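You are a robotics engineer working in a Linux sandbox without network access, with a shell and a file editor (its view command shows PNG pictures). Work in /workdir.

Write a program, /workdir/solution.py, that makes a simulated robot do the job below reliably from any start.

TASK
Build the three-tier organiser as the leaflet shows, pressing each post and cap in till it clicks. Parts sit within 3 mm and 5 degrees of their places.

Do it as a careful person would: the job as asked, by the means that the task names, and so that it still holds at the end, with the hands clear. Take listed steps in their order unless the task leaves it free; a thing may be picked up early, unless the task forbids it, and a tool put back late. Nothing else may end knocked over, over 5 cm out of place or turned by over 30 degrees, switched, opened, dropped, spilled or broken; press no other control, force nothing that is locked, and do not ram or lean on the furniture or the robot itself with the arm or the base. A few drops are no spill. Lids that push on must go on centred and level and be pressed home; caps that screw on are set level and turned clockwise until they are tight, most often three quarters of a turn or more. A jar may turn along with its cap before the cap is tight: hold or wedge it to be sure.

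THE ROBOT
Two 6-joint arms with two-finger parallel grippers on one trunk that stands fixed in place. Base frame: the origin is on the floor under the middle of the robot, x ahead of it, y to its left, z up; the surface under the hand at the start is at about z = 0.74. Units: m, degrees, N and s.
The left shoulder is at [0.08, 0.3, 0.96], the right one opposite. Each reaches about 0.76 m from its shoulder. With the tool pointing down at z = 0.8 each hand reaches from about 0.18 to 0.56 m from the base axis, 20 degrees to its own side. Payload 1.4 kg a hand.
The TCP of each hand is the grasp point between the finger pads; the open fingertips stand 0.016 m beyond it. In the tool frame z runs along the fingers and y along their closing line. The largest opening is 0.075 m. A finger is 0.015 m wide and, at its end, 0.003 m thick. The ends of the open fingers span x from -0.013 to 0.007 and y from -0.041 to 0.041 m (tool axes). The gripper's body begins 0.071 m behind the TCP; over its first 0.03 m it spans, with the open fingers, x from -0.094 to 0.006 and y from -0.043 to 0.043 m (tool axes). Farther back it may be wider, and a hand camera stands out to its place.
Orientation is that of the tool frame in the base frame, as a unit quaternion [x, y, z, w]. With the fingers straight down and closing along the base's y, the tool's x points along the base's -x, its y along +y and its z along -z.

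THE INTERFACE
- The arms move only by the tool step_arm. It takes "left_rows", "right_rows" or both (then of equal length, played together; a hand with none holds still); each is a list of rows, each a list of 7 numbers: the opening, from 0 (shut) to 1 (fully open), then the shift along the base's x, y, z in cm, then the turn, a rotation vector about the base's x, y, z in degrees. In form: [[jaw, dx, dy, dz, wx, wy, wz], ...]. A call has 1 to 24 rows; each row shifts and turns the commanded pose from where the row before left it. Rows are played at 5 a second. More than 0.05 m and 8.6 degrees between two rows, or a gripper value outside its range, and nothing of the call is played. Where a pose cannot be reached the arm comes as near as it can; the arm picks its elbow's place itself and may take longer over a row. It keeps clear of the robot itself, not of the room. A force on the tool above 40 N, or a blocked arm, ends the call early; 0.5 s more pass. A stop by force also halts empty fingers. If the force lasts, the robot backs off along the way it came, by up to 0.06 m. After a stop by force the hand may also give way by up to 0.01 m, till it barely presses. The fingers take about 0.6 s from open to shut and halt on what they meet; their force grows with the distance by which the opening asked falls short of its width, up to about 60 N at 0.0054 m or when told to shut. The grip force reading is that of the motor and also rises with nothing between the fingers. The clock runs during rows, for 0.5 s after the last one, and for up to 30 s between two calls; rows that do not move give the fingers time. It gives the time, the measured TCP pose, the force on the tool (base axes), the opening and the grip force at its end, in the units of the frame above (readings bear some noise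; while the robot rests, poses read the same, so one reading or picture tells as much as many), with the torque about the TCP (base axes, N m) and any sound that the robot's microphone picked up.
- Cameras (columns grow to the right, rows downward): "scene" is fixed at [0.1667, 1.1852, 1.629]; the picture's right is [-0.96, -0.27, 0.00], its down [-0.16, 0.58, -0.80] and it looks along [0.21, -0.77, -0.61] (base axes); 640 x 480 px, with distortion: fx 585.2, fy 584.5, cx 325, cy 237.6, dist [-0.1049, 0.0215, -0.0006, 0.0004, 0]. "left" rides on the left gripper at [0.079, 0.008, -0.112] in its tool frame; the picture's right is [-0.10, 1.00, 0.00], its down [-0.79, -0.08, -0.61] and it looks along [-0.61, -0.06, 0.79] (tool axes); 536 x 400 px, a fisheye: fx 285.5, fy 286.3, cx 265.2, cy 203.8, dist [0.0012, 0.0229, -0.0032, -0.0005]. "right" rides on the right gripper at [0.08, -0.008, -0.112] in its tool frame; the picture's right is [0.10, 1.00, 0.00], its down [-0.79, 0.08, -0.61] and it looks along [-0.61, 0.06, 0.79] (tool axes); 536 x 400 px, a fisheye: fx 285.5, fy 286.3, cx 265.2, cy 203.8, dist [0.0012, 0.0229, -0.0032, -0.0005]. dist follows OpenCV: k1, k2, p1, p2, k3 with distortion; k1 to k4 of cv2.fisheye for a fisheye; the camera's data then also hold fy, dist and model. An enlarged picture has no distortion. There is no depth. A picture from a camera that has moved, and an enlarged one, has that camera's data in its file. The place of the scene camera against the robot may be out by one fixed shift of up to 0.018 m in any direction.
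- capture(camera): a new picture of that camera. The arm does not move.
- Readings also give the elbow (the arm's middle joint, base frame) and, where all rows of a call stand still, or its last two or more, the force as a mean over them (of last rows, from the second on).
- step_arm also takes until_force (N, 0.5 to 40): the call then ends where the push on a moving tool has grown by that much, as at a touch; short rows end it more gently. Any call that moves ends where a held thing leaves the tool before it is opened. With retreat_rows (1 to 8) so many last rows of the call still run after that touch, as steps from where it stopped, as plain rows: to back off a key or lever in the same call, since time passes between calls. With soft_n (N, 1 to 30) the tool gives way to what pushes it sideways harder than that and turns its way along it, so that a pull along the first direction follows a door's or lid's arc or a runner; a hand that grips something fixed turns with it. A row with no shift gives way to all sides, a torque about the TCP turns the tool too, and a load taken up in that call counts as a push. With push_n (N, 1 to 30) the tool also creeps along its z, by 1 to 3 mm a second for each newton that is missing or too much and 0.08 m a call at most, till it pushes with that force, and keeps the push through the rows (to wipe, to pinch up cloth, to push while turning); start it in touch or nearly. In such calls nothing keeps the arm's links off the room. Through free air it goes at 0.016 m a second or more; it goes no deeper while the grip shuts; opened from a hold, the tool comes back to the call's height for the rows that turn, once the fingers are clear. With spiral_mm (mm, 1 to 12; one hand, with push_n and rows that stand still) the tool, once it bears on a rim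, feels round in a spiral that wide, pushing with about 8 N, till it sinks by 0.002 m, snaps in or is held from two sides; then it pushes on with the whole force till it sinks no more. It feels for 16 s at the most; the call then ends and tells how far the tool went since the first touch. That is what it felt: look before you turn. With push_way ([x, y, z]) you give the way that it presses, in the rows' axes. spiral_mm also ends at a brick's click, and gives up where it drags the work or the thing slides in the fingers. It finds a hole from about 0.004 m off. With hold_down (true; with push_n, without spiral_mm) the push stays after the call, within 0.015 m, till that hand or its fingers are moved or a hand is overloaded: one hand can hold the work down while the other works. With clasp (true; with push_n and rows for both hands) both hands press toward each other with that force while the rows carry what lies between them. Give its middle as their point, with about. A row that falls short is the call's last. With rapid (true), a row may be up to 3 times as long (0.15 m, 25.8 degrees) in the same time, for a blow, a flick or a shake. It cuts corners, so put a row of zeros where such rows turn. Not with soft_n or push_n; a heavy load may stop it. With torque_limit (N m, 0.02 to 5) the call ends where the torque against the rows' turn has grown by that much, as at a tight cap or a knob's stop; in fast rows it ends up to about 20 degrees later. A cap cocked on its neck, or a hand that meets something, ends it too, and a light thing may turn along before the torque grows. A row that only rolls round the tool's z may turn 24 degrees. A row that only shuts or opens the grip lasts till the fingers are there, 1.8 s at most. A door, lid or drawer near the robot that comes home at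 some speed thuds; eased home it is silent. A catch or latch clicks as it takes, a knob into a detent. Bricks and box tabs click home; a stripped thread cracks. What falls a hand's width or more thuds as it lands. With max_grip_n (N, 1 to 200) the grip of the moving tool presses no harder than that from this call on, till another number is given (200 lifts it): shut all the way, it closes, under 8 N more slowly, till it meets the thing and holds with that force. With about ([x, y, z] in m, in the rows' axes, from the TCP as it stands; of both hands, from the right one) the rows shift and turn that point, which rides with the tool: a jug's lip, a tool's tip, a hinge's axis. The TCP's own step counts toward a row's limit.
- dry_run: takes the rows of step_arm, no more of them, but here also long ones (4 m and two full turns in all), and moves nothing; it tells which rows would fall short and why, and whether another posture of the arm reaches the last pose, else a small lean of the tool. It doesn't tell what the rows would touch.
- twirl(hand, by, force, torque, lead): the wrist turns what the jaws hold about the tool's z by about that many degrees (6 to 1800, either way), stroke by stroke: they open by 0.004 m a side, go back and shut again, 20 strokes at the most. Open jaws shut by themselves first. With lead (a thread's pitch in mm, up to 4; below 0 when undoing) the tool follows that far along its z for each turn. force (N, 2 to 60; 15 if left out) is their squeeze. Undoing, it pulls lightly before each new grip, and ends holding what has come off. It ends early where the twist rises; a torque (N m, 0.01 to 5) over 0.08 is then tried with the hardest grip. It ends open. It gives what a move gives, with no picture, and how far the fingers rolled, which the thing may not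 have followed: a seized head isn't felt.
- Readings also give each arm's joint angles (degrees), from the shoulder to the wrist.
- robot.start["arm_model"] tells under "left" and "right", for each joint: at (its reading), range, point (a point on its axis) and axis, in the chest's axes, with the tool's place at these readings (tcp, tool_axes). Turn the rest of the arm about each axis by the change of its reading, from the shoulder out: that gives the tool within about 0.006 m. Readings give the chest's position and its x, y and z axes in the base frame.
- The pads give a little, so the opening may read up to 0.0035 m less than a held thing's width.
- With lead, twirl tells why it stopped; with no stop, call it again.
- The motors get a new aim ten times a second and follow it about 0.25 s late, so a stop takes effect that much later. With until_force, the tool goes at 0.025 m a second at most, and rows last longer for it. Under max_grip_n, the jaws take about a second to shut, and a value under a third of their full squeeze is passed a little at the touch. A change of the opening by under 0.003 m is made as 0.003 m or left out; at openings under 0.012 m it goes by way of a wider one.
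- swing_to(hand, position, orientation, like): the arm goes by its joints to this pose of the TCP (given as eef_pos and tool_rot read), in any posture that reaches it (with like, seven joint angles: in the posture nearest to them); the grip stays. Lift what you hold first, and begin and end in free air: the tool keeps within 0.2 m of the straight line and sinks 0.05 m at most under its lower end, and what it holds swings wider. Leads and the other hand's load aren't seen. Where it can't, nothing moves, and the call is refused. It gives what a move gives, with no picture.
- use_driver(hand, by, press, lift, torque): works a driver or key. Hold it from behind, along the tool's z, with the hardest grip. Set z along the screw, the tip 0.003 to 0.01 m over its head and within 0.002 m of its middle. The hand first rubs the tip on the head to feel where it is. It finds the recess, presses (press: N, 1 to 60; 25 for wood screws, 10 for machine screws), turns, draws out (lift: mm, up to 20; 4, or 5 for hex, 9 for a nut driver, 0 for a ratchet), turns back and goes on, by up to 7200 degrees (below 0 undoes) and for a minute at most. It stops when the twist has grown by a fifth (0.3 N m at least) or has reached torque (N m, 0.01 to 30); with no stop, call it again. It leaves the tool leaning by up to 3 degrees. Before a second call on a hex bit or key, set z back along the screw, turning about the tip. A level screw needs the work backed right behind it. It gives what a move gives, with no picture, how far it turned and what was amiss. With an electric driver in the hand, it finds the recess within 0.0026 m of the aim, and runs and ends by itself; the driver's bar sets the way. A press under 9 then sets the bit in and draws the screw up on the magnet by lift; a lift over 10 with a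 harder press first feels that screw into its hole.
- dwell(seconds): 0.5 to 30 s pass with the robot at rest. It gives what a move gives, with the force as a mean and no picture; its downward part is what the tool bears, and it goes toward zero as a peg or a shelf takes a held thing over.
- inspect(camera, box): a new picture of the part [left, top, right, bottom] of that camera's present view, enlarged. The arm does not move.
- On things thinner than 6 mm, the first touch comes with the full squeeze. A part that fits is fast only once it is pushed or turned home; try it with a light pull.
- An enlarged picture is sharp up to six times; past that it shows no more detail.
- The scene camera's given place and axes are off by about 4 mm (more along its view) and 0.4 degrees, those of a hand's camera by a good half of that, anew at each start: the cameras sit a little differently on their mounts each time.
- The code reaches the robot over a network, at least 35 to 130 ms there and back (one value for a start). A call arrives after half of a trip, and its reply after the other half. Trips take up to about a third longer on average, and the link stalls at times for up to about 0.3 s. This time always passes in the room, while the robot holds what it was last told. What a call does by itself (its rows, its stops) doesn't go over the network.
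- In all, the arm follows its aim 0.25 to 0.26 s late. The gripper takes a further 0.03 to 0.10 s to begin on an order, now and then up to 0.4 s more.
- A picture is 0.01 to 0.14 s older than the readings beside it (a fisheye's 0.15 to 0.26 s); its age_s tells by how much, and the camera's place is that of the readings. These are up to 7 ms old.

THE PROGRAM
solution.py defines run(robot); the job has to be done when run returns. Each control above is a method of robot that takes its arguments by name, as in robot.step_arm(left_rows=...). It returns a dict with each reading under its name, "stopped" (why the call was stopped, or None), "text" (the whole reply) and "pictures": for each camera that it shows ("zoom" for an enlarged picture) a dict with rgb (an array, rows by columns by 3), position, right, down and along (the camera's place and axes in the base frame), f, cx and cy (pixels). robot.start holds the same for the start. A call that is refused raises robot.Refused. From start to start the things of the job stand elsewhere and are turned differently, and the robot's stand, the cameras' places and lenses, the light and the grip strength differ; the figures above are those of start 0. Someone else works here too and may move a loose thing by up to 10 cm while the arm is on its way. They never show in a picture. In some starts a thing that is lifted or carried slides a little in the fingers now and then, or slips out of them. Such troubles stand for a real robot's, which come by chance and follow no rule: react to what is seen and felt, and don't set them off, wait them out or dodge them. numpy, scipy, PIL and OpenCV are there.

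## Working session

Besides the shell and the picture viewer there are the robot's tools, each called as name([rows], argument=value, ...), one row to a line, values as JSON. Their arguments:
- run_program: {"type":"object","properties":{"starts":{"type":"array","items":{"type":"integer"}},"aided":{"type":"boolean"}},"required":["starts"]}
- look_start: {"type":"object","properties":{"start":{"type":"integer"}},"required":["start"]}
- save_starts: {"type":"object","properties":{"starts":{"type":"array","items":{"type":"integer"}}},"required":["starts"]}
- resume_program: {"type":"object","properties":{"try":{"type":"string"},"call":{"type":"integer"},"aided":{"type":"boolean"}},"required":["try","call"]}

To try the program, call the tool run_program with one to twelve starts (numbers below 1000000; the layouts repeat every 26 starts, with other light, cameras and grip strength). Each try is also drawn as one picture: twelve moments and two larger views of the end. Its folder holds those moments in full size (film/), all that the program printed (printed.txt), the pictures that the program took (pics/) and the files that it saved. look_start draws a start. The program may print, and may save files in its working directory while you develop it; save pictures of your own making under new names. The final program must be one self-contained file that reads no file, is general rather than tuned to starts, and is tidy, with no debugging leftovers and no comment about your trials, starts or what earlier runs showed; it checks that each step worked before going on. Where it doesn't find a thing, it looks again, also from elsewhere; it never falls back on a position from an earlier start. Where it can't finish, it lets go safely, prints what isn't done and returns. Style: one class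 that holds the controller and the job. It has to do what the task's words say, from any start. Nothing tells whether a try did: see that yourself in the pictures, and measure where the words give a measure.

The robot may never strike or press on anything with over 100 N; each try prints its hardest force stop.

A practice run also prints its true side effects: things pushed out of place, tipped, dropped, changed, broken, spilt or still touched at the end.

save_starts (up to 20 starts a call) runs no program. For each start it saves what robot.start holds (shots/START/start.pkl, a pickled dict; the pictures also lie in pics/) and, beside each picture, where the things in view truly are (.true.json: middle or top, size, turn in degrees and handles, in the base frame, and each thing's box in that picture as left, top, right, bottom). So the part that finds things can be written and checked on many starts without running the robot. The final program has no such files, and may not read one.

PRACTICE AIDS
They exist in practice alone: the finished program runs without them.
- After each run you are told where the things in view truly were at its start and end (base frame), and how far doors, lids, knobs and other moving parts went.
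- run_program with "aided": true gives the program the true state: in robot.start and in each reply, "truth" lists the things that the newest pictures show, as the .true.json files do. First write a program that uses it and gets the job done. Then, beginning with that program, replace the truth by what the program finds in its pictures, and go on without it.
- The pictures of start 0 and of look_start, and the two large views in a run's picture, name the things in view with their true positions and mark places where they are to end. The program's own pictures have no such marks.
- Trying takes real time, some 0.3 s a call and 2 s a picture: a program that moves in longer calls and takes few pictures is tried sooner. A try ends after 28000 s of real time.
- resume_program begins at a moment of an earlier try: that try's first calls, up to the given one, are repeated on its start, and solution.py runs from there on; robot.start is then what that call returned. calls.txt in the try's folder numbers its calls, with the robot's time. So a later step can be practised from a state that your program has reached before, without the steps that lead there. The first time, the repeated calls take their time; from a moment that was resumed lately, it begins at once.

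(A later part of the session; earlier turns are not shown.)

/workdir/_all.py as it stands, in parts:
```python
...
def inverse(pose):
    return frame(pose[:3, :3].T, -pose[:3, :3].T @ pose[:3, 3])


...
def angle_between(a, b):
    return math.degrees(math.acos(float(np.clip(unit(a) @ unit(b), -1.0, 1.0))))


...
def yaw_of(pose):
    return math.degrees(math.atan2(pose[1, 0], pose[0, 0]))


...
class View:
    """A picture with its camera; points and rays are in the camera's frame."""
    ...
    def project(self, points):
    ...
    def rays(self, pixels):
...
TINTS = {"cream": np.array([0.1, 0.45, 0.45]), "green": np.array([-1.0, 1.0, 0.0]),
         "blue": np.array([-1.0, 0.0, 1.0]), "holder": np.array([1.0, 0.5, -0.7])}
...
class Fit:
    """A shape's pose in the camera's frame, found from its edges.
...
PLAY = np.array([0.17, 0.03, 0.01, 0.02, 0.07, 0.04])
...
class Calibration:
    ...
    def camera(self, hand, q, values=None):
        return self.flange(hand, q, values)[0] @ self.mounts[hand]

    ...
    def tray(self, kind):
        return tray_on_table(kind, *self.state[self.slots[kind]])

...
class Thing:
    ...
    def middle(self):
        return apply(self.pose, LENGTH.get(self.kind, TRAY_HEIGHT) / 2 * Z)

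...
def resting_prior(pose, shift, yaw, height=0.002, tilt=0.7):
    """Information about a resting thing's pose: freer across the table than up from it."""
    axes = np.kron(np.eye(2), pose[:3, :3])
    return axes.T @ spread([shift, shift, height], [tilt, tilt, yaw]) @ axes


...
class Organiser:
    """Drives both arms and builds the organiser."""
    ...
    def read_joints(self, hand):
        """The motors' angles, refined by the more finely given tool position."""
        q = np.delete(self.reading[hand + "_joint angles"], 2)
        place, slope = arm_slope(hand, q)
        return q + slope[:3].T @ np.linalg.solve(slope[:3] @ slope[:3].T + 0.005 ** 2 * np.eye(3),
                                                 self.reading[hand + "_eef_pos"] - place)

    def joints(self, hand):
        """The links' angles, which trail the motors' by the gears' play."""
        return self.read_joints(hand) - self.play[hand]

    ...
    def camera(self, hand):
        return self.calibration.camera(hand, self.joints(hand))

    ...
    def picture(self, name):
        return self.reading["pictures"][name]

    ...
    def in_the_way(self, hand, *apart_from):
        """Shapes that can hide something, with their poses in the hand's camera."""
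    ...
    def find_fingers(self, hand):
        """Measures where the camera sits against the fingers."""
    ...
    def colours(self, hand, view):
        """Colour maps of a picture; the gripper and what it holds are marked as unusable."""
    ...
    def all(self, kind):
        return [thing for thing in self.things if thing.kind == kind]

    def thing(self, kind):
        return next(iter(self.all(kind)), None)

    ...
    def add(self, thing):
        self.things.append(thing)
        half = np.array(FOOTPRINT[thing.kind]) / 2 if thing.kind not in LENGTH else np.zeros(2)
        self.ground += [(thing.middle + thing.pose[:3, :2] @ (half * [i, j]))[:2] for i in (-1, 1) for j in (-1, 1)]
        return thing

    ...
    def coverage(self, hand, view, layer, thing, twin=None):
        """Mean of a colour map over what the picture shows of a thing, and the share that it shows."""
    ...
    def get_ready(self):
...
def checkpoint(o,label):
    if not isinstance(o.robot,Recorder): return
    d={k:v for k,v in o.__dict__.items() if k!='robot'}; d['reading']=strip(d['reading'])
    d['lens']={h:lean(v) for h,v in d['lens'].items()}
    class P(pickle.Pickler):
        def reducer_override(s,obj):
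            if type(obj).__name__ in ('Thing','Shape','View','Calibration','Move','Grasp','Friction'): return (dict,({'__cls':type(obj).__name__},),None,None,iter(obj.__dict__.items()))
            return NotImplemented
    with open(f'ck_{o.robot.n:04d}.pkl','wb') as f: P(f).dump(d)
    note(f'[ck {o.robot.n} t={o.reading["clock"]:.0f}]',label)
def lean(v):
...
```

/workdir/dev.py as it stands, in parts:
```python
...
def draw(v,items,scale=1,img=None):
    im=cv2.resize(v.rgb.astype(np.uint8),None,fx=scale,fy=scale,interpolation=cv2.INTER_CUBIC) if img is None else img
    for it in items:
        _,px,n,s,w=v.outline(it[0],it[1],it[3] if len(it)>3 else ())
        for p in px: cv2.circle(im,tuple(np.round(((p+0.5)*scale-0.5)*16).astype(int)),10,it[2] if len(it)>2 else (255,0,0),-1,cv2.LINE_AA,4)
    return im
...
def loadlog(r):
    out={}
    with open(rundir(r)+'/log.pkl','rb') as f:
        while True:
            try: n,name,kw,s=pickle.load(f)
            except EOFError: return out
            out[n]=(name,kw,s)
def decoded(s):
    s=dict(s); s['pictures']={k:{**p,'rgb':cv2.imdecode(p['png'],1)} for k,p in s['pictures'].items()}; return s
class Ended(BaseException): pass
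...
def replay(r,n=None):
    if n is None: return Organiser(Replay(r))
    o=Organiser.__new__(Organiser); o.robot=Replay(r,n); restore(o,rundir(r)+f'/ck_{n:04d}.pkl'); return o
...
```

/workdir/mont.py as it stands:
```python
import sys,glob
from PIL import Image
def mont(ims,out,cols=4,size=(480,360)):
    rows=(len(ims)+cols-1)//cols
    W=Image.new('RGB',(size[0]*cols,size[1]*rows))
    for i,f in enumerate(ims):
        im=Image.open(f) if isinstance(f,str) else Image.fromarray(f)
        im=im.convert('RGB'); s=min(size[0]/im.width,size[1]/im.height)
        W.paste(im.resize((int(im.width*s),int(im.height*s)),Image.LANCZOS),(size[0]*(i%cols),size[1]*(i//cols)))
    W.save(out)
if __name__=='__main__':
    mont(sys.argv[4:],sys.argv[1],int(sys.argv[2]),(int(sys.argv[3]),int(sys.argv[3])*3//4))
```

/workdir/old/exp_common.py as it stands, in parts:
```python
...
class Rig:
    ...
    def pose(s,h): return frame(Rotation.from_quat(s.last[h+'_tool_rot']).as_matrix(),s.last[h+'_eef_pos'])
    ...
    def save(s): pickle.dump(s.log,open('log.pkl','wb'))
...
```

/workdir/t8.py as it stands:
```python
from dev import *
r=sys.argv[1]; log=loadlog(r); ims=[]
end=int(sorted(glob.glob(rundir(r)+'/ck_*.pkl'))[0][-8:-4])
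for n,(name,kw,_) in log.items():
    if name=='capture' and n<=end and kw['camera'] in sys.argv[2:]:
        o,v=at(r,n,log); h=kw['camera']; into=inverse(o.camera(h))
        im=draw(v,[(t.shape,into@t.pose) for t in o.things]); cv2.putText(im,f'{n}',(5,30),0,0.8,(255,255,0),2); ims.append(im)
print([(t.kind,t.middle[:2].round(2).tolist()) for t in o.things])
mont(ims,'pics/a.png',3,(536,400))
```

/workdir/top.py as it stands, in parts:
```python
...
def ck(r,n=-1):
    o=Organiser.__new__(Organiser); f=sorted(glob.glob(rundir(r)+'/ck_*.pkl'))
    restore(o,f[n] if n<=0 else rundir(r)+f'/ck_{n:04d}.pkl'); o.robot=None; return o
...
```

```bash
cd /workdir && cat > t18.py <<'E'
from dev import *
r=sys.argv[1]; o=replay(r); ims=[]
def note(*a): print(*a)
look=o.look
def look2(hand):
    print('-- look',hand,o.robot.n+1); n=o.robot.n+1
    look(hand); v=o.lens[hand]; into=inverse(o.camera(hand))
    im=draw(v,[(t.shape,into@t.pose) for t in o.things]); cv2.putText(im,f'{n}',(5,30),0,0.8,(255,255,0),2); ims.append(im)
    print('   state',o.calibration.state[o.calibration.slots[hand]][:12].round(1),(o.calibration.state[o.calibration.slots[hand]][12:]*1000).round())
    if len(ims)>=int(sys.argv[3]): raise Ended()
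o.look=look2
import dev; dev.note=note
try: o.get_ready()
except Ended as e: print('ended',e)
mont(ims[int(sys.argv[2]):],'pics/a.png',3,(536,400))
E
python3 t18.py 23:30 0 6
```

```text
-- look right 8
sight cream 0.43 324 [-12.15  28.41   2.64]
sight cream 0.33 196 [ 2.3  17.46  3.73]
sight green 0.49 329 [ 7.56 16.53 -8.96]
sight blue 0.73 539 [ 27.41  -1.93 -31.92]
sight blue 0.25 161 [ 7.78 -7.14 -8.37]
   state [-0.   1.4  1.4 -2.3 -3.6  3.1  0.   0.4  0.4 -0.1 -0.  -0. ] [ -0.  -0. -11.   2.   3.  -0.   2.  -1.   4.  -2.  -1.   1.]
-- look right 10
sight cream 0.79 622 [  1.83   1.39 -16.49]
sight cream 0.12 64 [ -3.54 -24.5    1.73]
sight blue 0.83 243 [ -3.69   9.81 -40.5 ]
   state [-0.   1.4  1.4 -2.3 -3.6  3.1  0.   0.4  0.4 -0.1 -0.  -0. ] [ -0.  -0. -11.   2.   3.  -0.   2.  -1.   4.  -2.  -1.   1.]
-- look right 12
sight cream 0.83 513 [ -3.58  -1.01 -26.81]
sight cream 0.33 179 [ 4.36 19.2  14.69]
sight green 0.34 90 [-30.56  23.52  -2.84]
sight green 0.6 135 [  5.66  24.73 -13.61]
sight blue 0.73 554 [ 14.34 -29.71 -44.15]
sight blue 0.27 206 [-29.63  -0.59 -12.87]
   state [-0.1  1.   1.4 -1.1 -3.6  1.9  0.   0.3  0.4  0.   0.1  0. ] [ 0. -0. -9.  3. -1. -0.  2.  0.  3. -1. -6.  0.]
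-- look right 20
sight cream 0.41 294 [ 10.19  -3.07 -38.23]
sight cream 0.19 137 [-0.67  4.16 -3.01]
sight blue 0.39 129 [-2.86 -0.81 -7.66]
   state [-0.1  1.   1.4 -1.1 -3.6  1.9  0.   0.3  0.4  0.   0.1  0. ] [ 0. -0. -9.  3. -1. -0.  2.  0.  3. -1. -6.  0.]
-- look right 26
sight cream 0.28 116 [ 11.95 -18.86 -13.17]
sight cream 0.23 114 [ 3.63 -7.53  2.65]
sight green 0.31 183 [-16.21 -28.01  -8.82]
sight green 0.58 318 [ 38.55  13.63 -34.17]
sight green 0.25 170 [  4.5    3.6  -10.18]
   state [-0.1  1.   1.4 -1.1 -3.6  1.9  0.   0.3  0.4  0.   0.1  0. ] [ 0. -0. -9.  3. -1. -0.  2.  0.  3. -1. -6.  0.]
-- look right 32
sight cream 0.82 570 [-6.83 -7.49 -6.74]
sight cream 0.37 190 [ 1.27 -7.58 11.21]
sight green 0.43 190 [45.32 17.69  1.62]
sight green 0.54 267 [ 8.27 20.18 -9.99]
sight green 0.25 151 [18.27 20.06 11.45]
   state [-0.1  1.   1.4 -1.1 -3.6  1.9  0.   0.3  0.4  0.   0.1  0. ] [ 0. -0. -9.  3. -1. -0.  2.  0.  3. -1. -6.  0.]
ended 
```

View /workdir/pics/a.png

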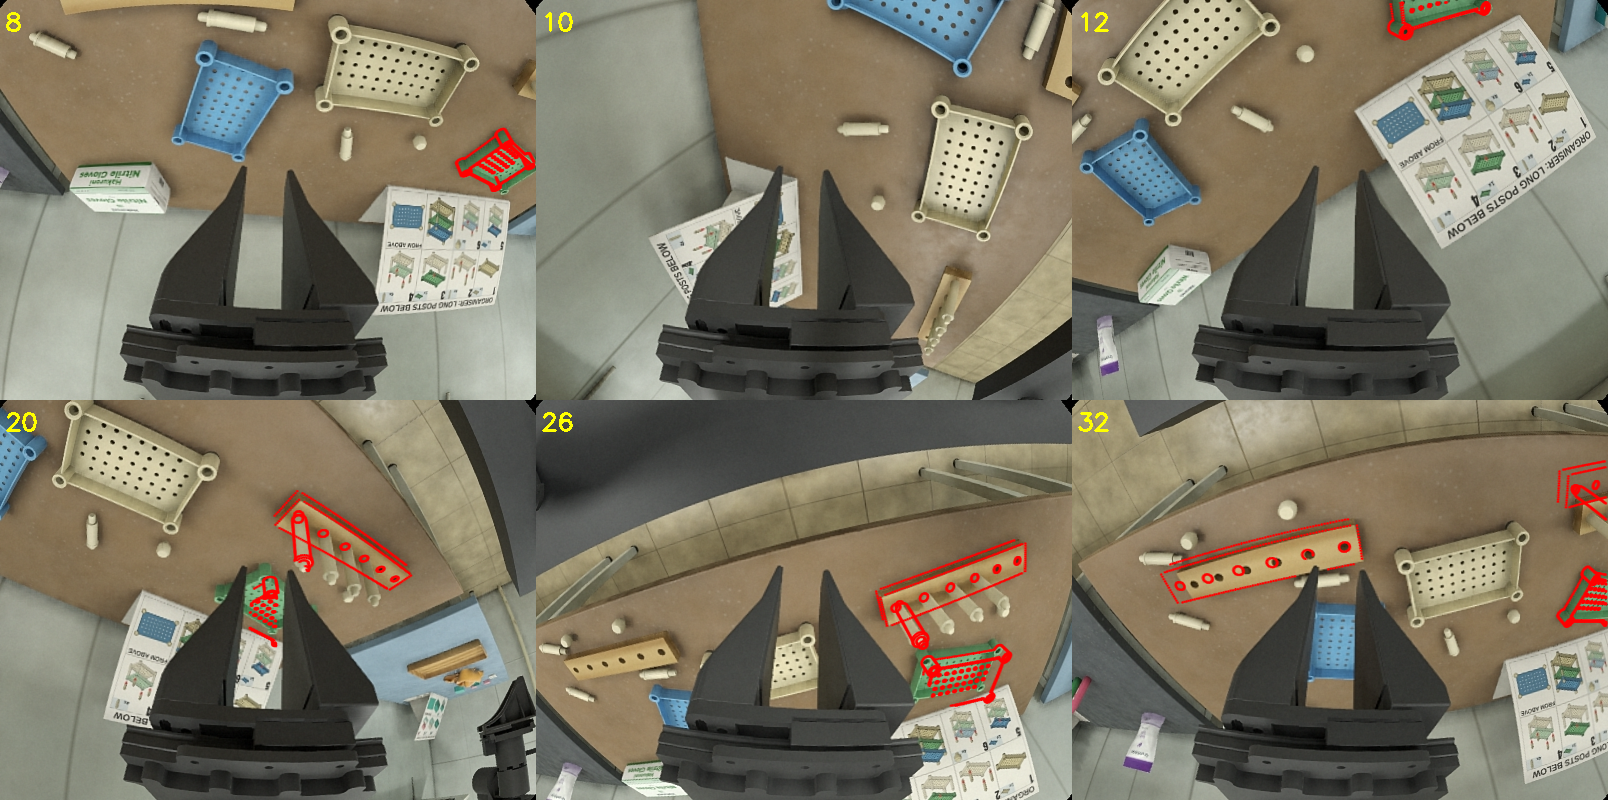

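```bash
cd /workdir && cat > t19.py <<'E'
from dev import *
import dev
rows=[]
for r in ['23:28','23:29','23:32','23:33','23:34','23:35','23:36','23:38','23:39']:
    o=replay(r); rec=[]; ft=dev.fit_tray
    def ft2(views,kind,*a,**k):
        f=ft(views,kind,*a,**k); h=o.robot.log[o.robot.n][1]['camera']; rec.append((h,o.joints(h),kind,f)); return f
    dev.fit_tray=ft2
    try: o.get_ready()
    except Ended as e: print('ended',r,e)
    dev.fit_tray=ft
    for h,q,kind,f in rec:
        p=o.calibration.camera(h,q)@f.pose; t=o.calibration.tray(kind)
        rows.append((f.score,f.count,np.linalg.norm(f.pose[:3,3]),np.linalg.norm(p[:3,3]-t[:3,3])*1000,angle_between(p[:3,2],Z)))
rows=np.array(rows); np.save('x/sights.npy',rows)
for lo,hi in ((0,.3),(.3,.4),(.4,.5),(.5,.6),(.6,1)):
    m=(rows[:,2]>lo)&(rows[:,2]<=hi)&(rows[:,0]>0.4)&(rows[:,1]>60); R=rows[m]; R=R[np.argsort(R[:,0])]
    print(lo,hi,len(R),' '.join(f'{s:.2f}:{e:.0f}' for s,c,d,e,a in R[:26]),'... worst of rest',R[26:,3].max(initial=0).round())
E
python3 t19.py
```

```text
0 0.3 0  ... worst of rest 0.0
0.3 0.4 8 0.72:2 0.74:2 0.76:1 0.77:1 0.78:1 0.81:0 0.81:1 0.82:1 ... worst of rest 0.0
0.4 0.5 88 0.58:0 0.61:1 0.62:1 0.62:1 0.62:1 0.64:1 0.64:1 0.65:1 0.65:1 0.66:1 0.66:1 0.66:2 0.67:1 0.68:1 0.68:2 0.68:1 0.68:1 0.68:1 0.69:1 0.70:1 0.70:1 0.70:2 0.71:0 0.71:1 0.71:1 0.71:0 ... worst of rest 2.0
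0.5 0.6 72 0.40:37 0.45:3 0.54:6 0.56:4 0.57:2 0.58:2 0.59:2 0.59:2 0.59:3 0.60:1 0.61:1 0.62:1 0.62:1 0.62:1 0.62:3 0.63:1 0.63:2 0.64:2 0.65:2 0.65:0 0.65:0 0.66:1 0.67:1 0.67:1 0.67:2 0.67:1 ... worst of rest 3.0
0.6 1 81 0.41:1 0.41:12 0.42:5 0.43:5 0.43:5 0.43:2 0.43:2 0.43:5 0.45:19 0.45:4 0.45:36 0.45:2 0.45:2 0.45:5 0.46:5 0.46:4 0.48:1 0.48:6 0.48:11 0.49:2 0.49:3 0.49:3 0.49:2 0.50:6 0.50:3 0.50:8 ... worst of rest 41.0
```

```bash
cd /workdir && python3 - <<'E'
from top import *
o=ck('23:33'); print([(t.middle.round(3).tolist()) for t in o.all('holder')])
for r in ('23:33','23:37'):
    log=loadlog(r); print([(n,v[1]['camera'][0]) for n,v in log.items() if v[0]=='capture'])
E
grep -E "search|gone" runs/023_start37/notes.txt | head -5; python3 t8.py 23:37 left
```

```text
[[0.373, 0.362, 0.754], [0.371, -0.423, 0.751]]
[(8, 'r'), (12, 'r'), (14, 'r'), (19, 'r'), (21, 'r'), (29, 'r'), (35, 'r'), (38, 'r'), (41, 'r'), (50, 'l'), (53, 'l'), (55, 'l'), (61, 'l'), (63, 'l'), (71, 'l'), (74, 'l'), (77, 'l'), (79, 'l')]
[(8, 'r'), (13, 'r'), (15, 'r'), (20, 'r'), (23, 'r'), (34, 'r'), (39, 'r'), (42, 'r'), (45, 'r'), (52, 'l'), (55, 'l'), (64, 'l'), (68, 'l'), (70, 'l'), (76, 'l'), (80, 'l'), (82, 'l'), (85, 'l'), (90, 'l'), (96, 'r'), (105, 'l'), (122, 'r'), (127, 'l'), (135, 'r'), (139, 'r'), (144, 'l'), (147, 'l'), (154, 'r'), (159, 'r'), (164, 'l')]
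search ['cap'] left [-10.66  27.23  71.85  59.34 118.52 -77.49]
search ['cap'] right [-20.46  18.17  86.54  78.22  72.64  80.59]
search ['cap'] left [ 41.3   41.78  57.32  69.63 116.41 -61.73]
search ['cap'] right [-19.21  21.82  94.71  72.06 104.17 -34.78]
search ['cap'] left [  5.24  23.49  77.64  82.61  97.25 -76.24]
[('cream', [0.57, -0.1]), ('blue', [0.53, -0.32]), ('short', [0.43, -0.58]), ('short', [0.37, -0.04]), ('green', [0.52, 0.22]), ('holder', [0.32, 0.19]), ('long', [0.31, 0.08]), ('long', [0.32, 0.17]), ('short', [0.33, 0.01]), ('holder', [0.33, -0.37]), ('short', [0.29, -0.12]), ('cap', [0.31, -0.55]), ('cap', [0.45, -0.49]), ('long', [0.32, 0.22]), ('long', [0.32, 0.12]), ('cap', [0.32, 0.45])]
```

View /workdir/pics/a.png

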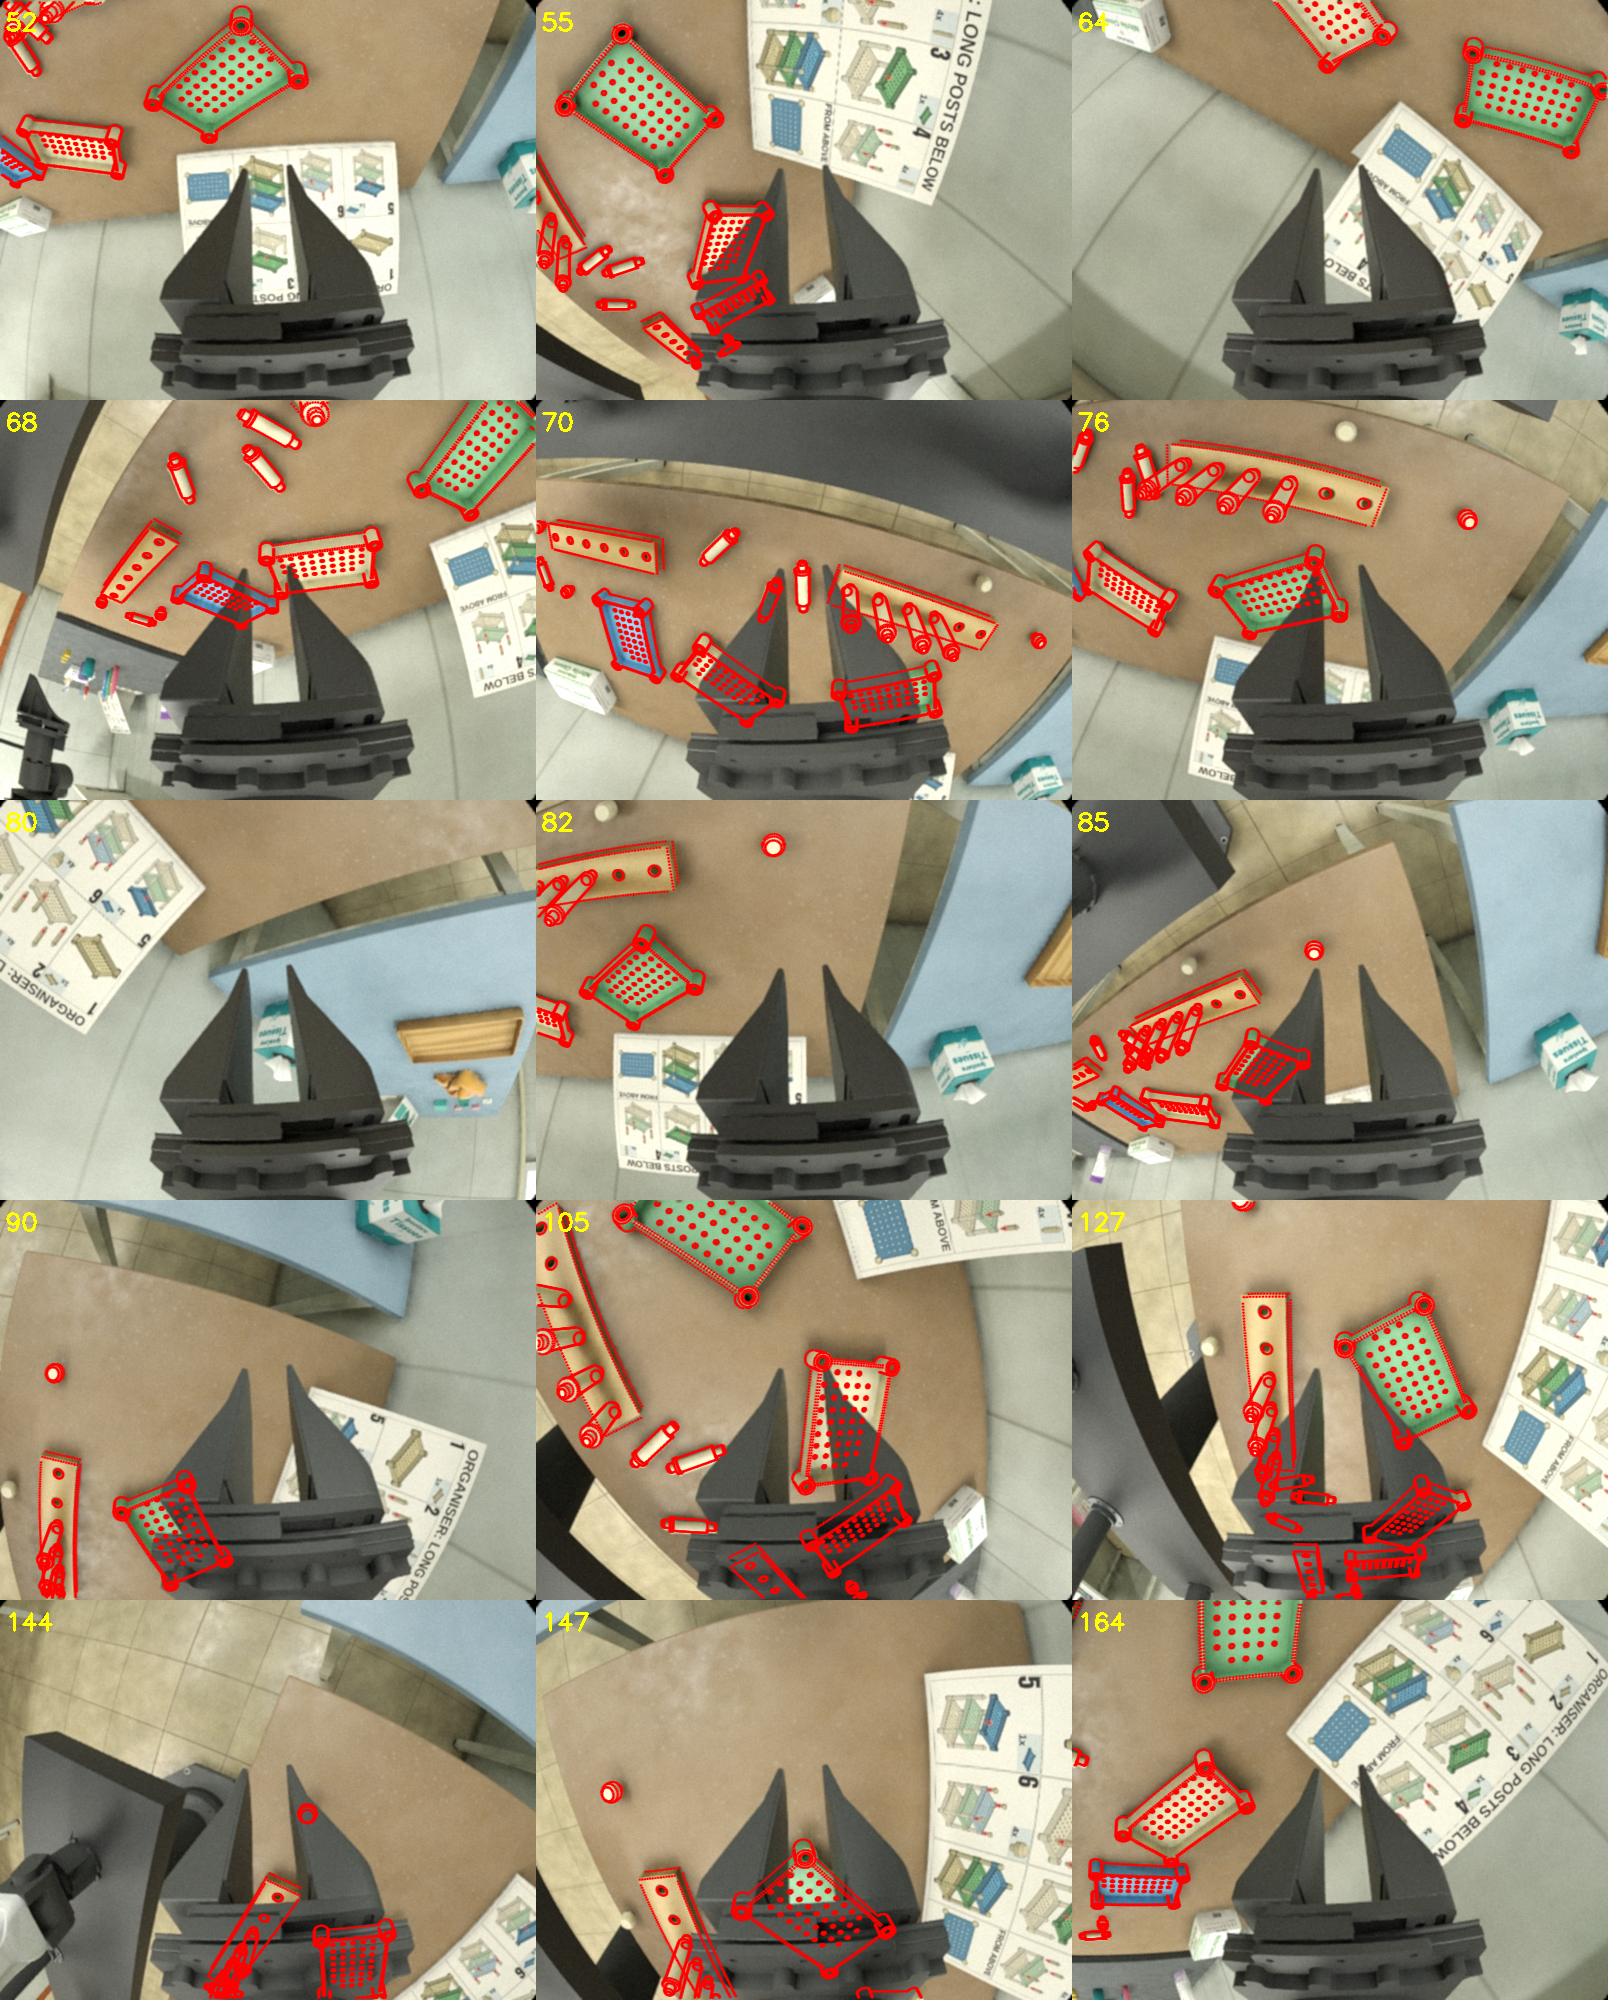

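```bash
cd /workdir && cat > t20.py <<'E'
from dev import *
import dev
r=sys.argv[1]; o=replay(r); ims=[]
ident=o.identify
def id2(hand,view,guesses,reach=0.007):
    start=guesses[0].middle.copy(); p=ident(hand,view,guesses,reach)
    maps=o.colours(hand,view); cam=o.camera(hand)
    if p is None:
        res=[]
        for g in guesses[:3]:
            f=Fit([view],g.shape,inverse(cam)@g.pose,resting_prior(g.pose,0.008,12,0.001),0.002,TINTS['cream'],o.in_the_way(hand))
            res.append((round(f.score,2),round(f.count),*np.round(o.coverage(hand,view,maps['cream'],g),2).tolist()) if maps else 'nomaps')
        print(o.robot.n,hand,guesses[0].kind,start.round(3),res)
        im=draw(view,[(guesses[0].shape,inverse(cam)@guesses[0].pose)]); cv2.putText(im,f'{o.robot.n}',(5,60),0,1.6,(255,255,0),3); ims.append(im)
    return p
o.identify=id2
try: o.get_ready()
except Ended as e: print('ended',e)
mont(ims[:24],'pics/a.png',8,(200,200))
E
python3 t20.py 23:37 | head -30
```

```text
11 right cap [ 0.46 -0.49  0.75] [(0.15, 11, 0.66, 1.0), (0.33, 28, 0.84, 1.0), (0.18, 16, 0.7, 1.0)]
16 right long [0.7  0.09 0.75] [(0.28, 58, 0.8, 1.0), (0.25, 53, 0.84, 1.0), (0.25, 42, 0.98, 1.0)]
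17 right long [0.67 0.13 0.75] [(0.23, 47, 0.93, 1.0), (0.21, 44, 0.92, 1.0), (0.2, 35, 0.97, 1.0)]
18 right cap [0.67 0.1  0.75] [(0.16, 12, 0.98, 1.0), (0.13, 11, 0.86, 1.0), (0.18, 16, 0.84, 1.0)]
24 right long [0.17 0.12 0.75] ['nomaps', 'nomaps', 'nomaps']
25 right long [0.34 0.16 0.75] [(0.18, 18, 0.76, 0.52), (0.18, 18, 0.76, 0.55), (0.18, 17, 0.9, 0.57)]
26 right long [ 0.18 -0.09  0.75] ['nomaps', 'nomaps', 'nomaps']
27 right long [0.17 0.09 0.75] ['nomaps', 'nomaps', 'nomaps']
28 right long [0.17 0.15 0.75] ['nomaps', 'nomaps', 'nomaps']
29 right long [ 0.18 -0.12  0.75] ['nomaps', 'nomaps', 'nomaps']
30 right cap [0.36 0.17 0.75] [(0.2, 14, 0.94, 1.0), (0.2, 18, 0.91, 1.0), (0.23, 19, 0.93, 0.96)]
31 right cap [0.24 0.28 0.75] [(0.22, 16, 0.59, 1.0), (0.36, 32, 0.53, 1.0), (0.2, 18, 0.45, 1.0)]
32 right cap [0.17 0.15 0.75] ['nomaps', 'nomaps', 'nomaps']
36 right cap [ 0.31 -0.56  0.75] [(0.67, 51, 0.56, 1.0), (0.26, 24, 0.59, 1.0), (0.21, 19, 0.52, 1.0)]
40 right cap [ 0.31 -0.56  0.75] [(0.0, 0, 0.0, 0.0), (0.0, 0, 0.0, 0.0), (0.0, 0, 0.0, 0.0)]
ended (41, 'inspect')
```

```bash
cd /workdir && cat >> dev.py <<'E'
class Pictures:
    """Serves the logged pictures of one posture; zooms that were not taken are made from the wide picture."""
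    class Refused(Exception): pass
    def __init__(self,log): self.log=log; self.start=decoded(log[min(log)][2]); self.n=0; self.zooms=0; self.made=0
    def capture(self,camera): return decoded(self.log[self.n][2])
    def inspect(self,camera,box):
        self.zooms+=1; n=self.n+1; best=(1e9,None); box=np.array(box)
        while n in self.log and self.log[n][0]=='inspect':
            b=np.array(self.log[n][1]['box']); d=np.abs((b[:2]+b[2:]-box[:2]-box[2:])/2).max()
            if d<best[0]: best=(d,n)
            n+=1
        if best[0]<14: return decoded(self.log[best[1]][2])
        self.made+=1
        p=decoded(self.log[self.n][2])['pictures'][camera]; v=View(p)
        r=v.rays([box[[0,1]],box[[2,1]],box[[2,3]],box[[0,3]]]); xy=r[:,:2]/np.maximum(r[:,2:],0.2); lo,hi=xy.min(0),xy.max(0); f=536/(hi-lo).max(); c=268-f*(lo+hi)/2
        yy,xx=np.mgrid[:536,:536]; px=v.project(np.column_stack([(xx.ravel()-c[0])/f,(yy.ravel()-c[1])/f,np.ones(536*536)])).reshape(536,536,2)
        q={k:p[k] for k in('position','right','down','along')}; q.update(f=f,cx=c[0],cy=c[1],rgb=cv2.remap(p['rgb'],np.float32(px),None,cv2.INTER_CUBIC))
        return {'pictures':{'zoom':q}}
def resurvey(r,most=18,each=None):
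    log=loadlog(r); o=Organiser(Pictures(log)); k=0; done=set()
    for n,(name,kw,s) in log.items():
        if name=='step_arm':
            hand='left' if 'left_rows' in kw else 'right'; before=o.read_joints(hand)
            o.reading.update({a:b for a,b in s.items() if a!='pictures'}); o.play[hand]=np.clip(o.play[hand]+o.read_joints(hand)-before,-PLAY,PLAY)
            if hand not in done: done.add(hand); o.robot.n=n; o.find_fingers(hand)
        if name=='capture':
            o.robot.n=n; o.look(kw['camera']); k+=1
            if each: each(o,kw['camera'],n)
            if k>=most: break
    o.base=o.thing('cream'); return o
E
cat > t21.py <<'E'
from dev import *
import dev
ims=[]
def each(o,hand,n):
    print(n,hand,[(t.middle[:2].round(3).tolist(),round(yaw_of(t.pose))) for t in o.all('holder')],len(o.all('long')))
    if hand=='left':
        v=o.lens[hand]; into=inverse(o.camera(hand)); im=draw(v,[(t.shape,into@t.pose) for t in o.all('holder')]); cv2.putText(im,f'{n}',(5,30),0,0.8,(255,255,0),2); ims.append(im)
dev.note=lambda *a: print(*a) if a[0]=='gone' else None
o=resurvey(sys.argv[1],each=each); mont(ims[3:],'pics/a.png',3,(536,400))
E
python3 t21.py 23:33
```

```text
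8 right [] 0
12 right [] 0
14 right [] 0
19 right [([0.359, 0.183], 91)] 2
21 right [([0.356, 0.177], 91), ([0.368, -0.422], 91)] 4
29 right [([0.357, 0.177], 91), ([0.367, -0.418], 91)] 4
35 right [([0.357, 0.177], 91), ([0.367, -0.418], 91)] 4
38 right [([0.358, 0.176], 91), ([0.367, -0.416], 91)] 4
41 right [([0.358, 0.176], 91), ([0.366, -0.414], 90)] 4
50 left [([0.37, 0.173], 90), ([0.369, -0.418], 90)] 4
53 left [([0.374, 0.171], 89), ([0.371, -0.42], 89)] 4
55 left [([0.375, 0.172], 89), ([0.369, -0.418], 89)] 4
61 left [([0.372, 0.173], 89), ([0.37, -0.426], 89)] 4
63 left [([0.372, 0.174], 89), ([0.37, -0.423], 90)] 4
71 left [([0.373, 0.173], 90), ([0.371, -0.423], 90)] 4
74 left [([0.373, 0.173], 90), ([0.371, -0.423], 90)] 4
77 left [([0.373, 0.173], 90), ([0.371, -0.423], 90)] 4
79 left [([0.373, 0.362], 90), ([0.371, -0.423], 90)] 4
```

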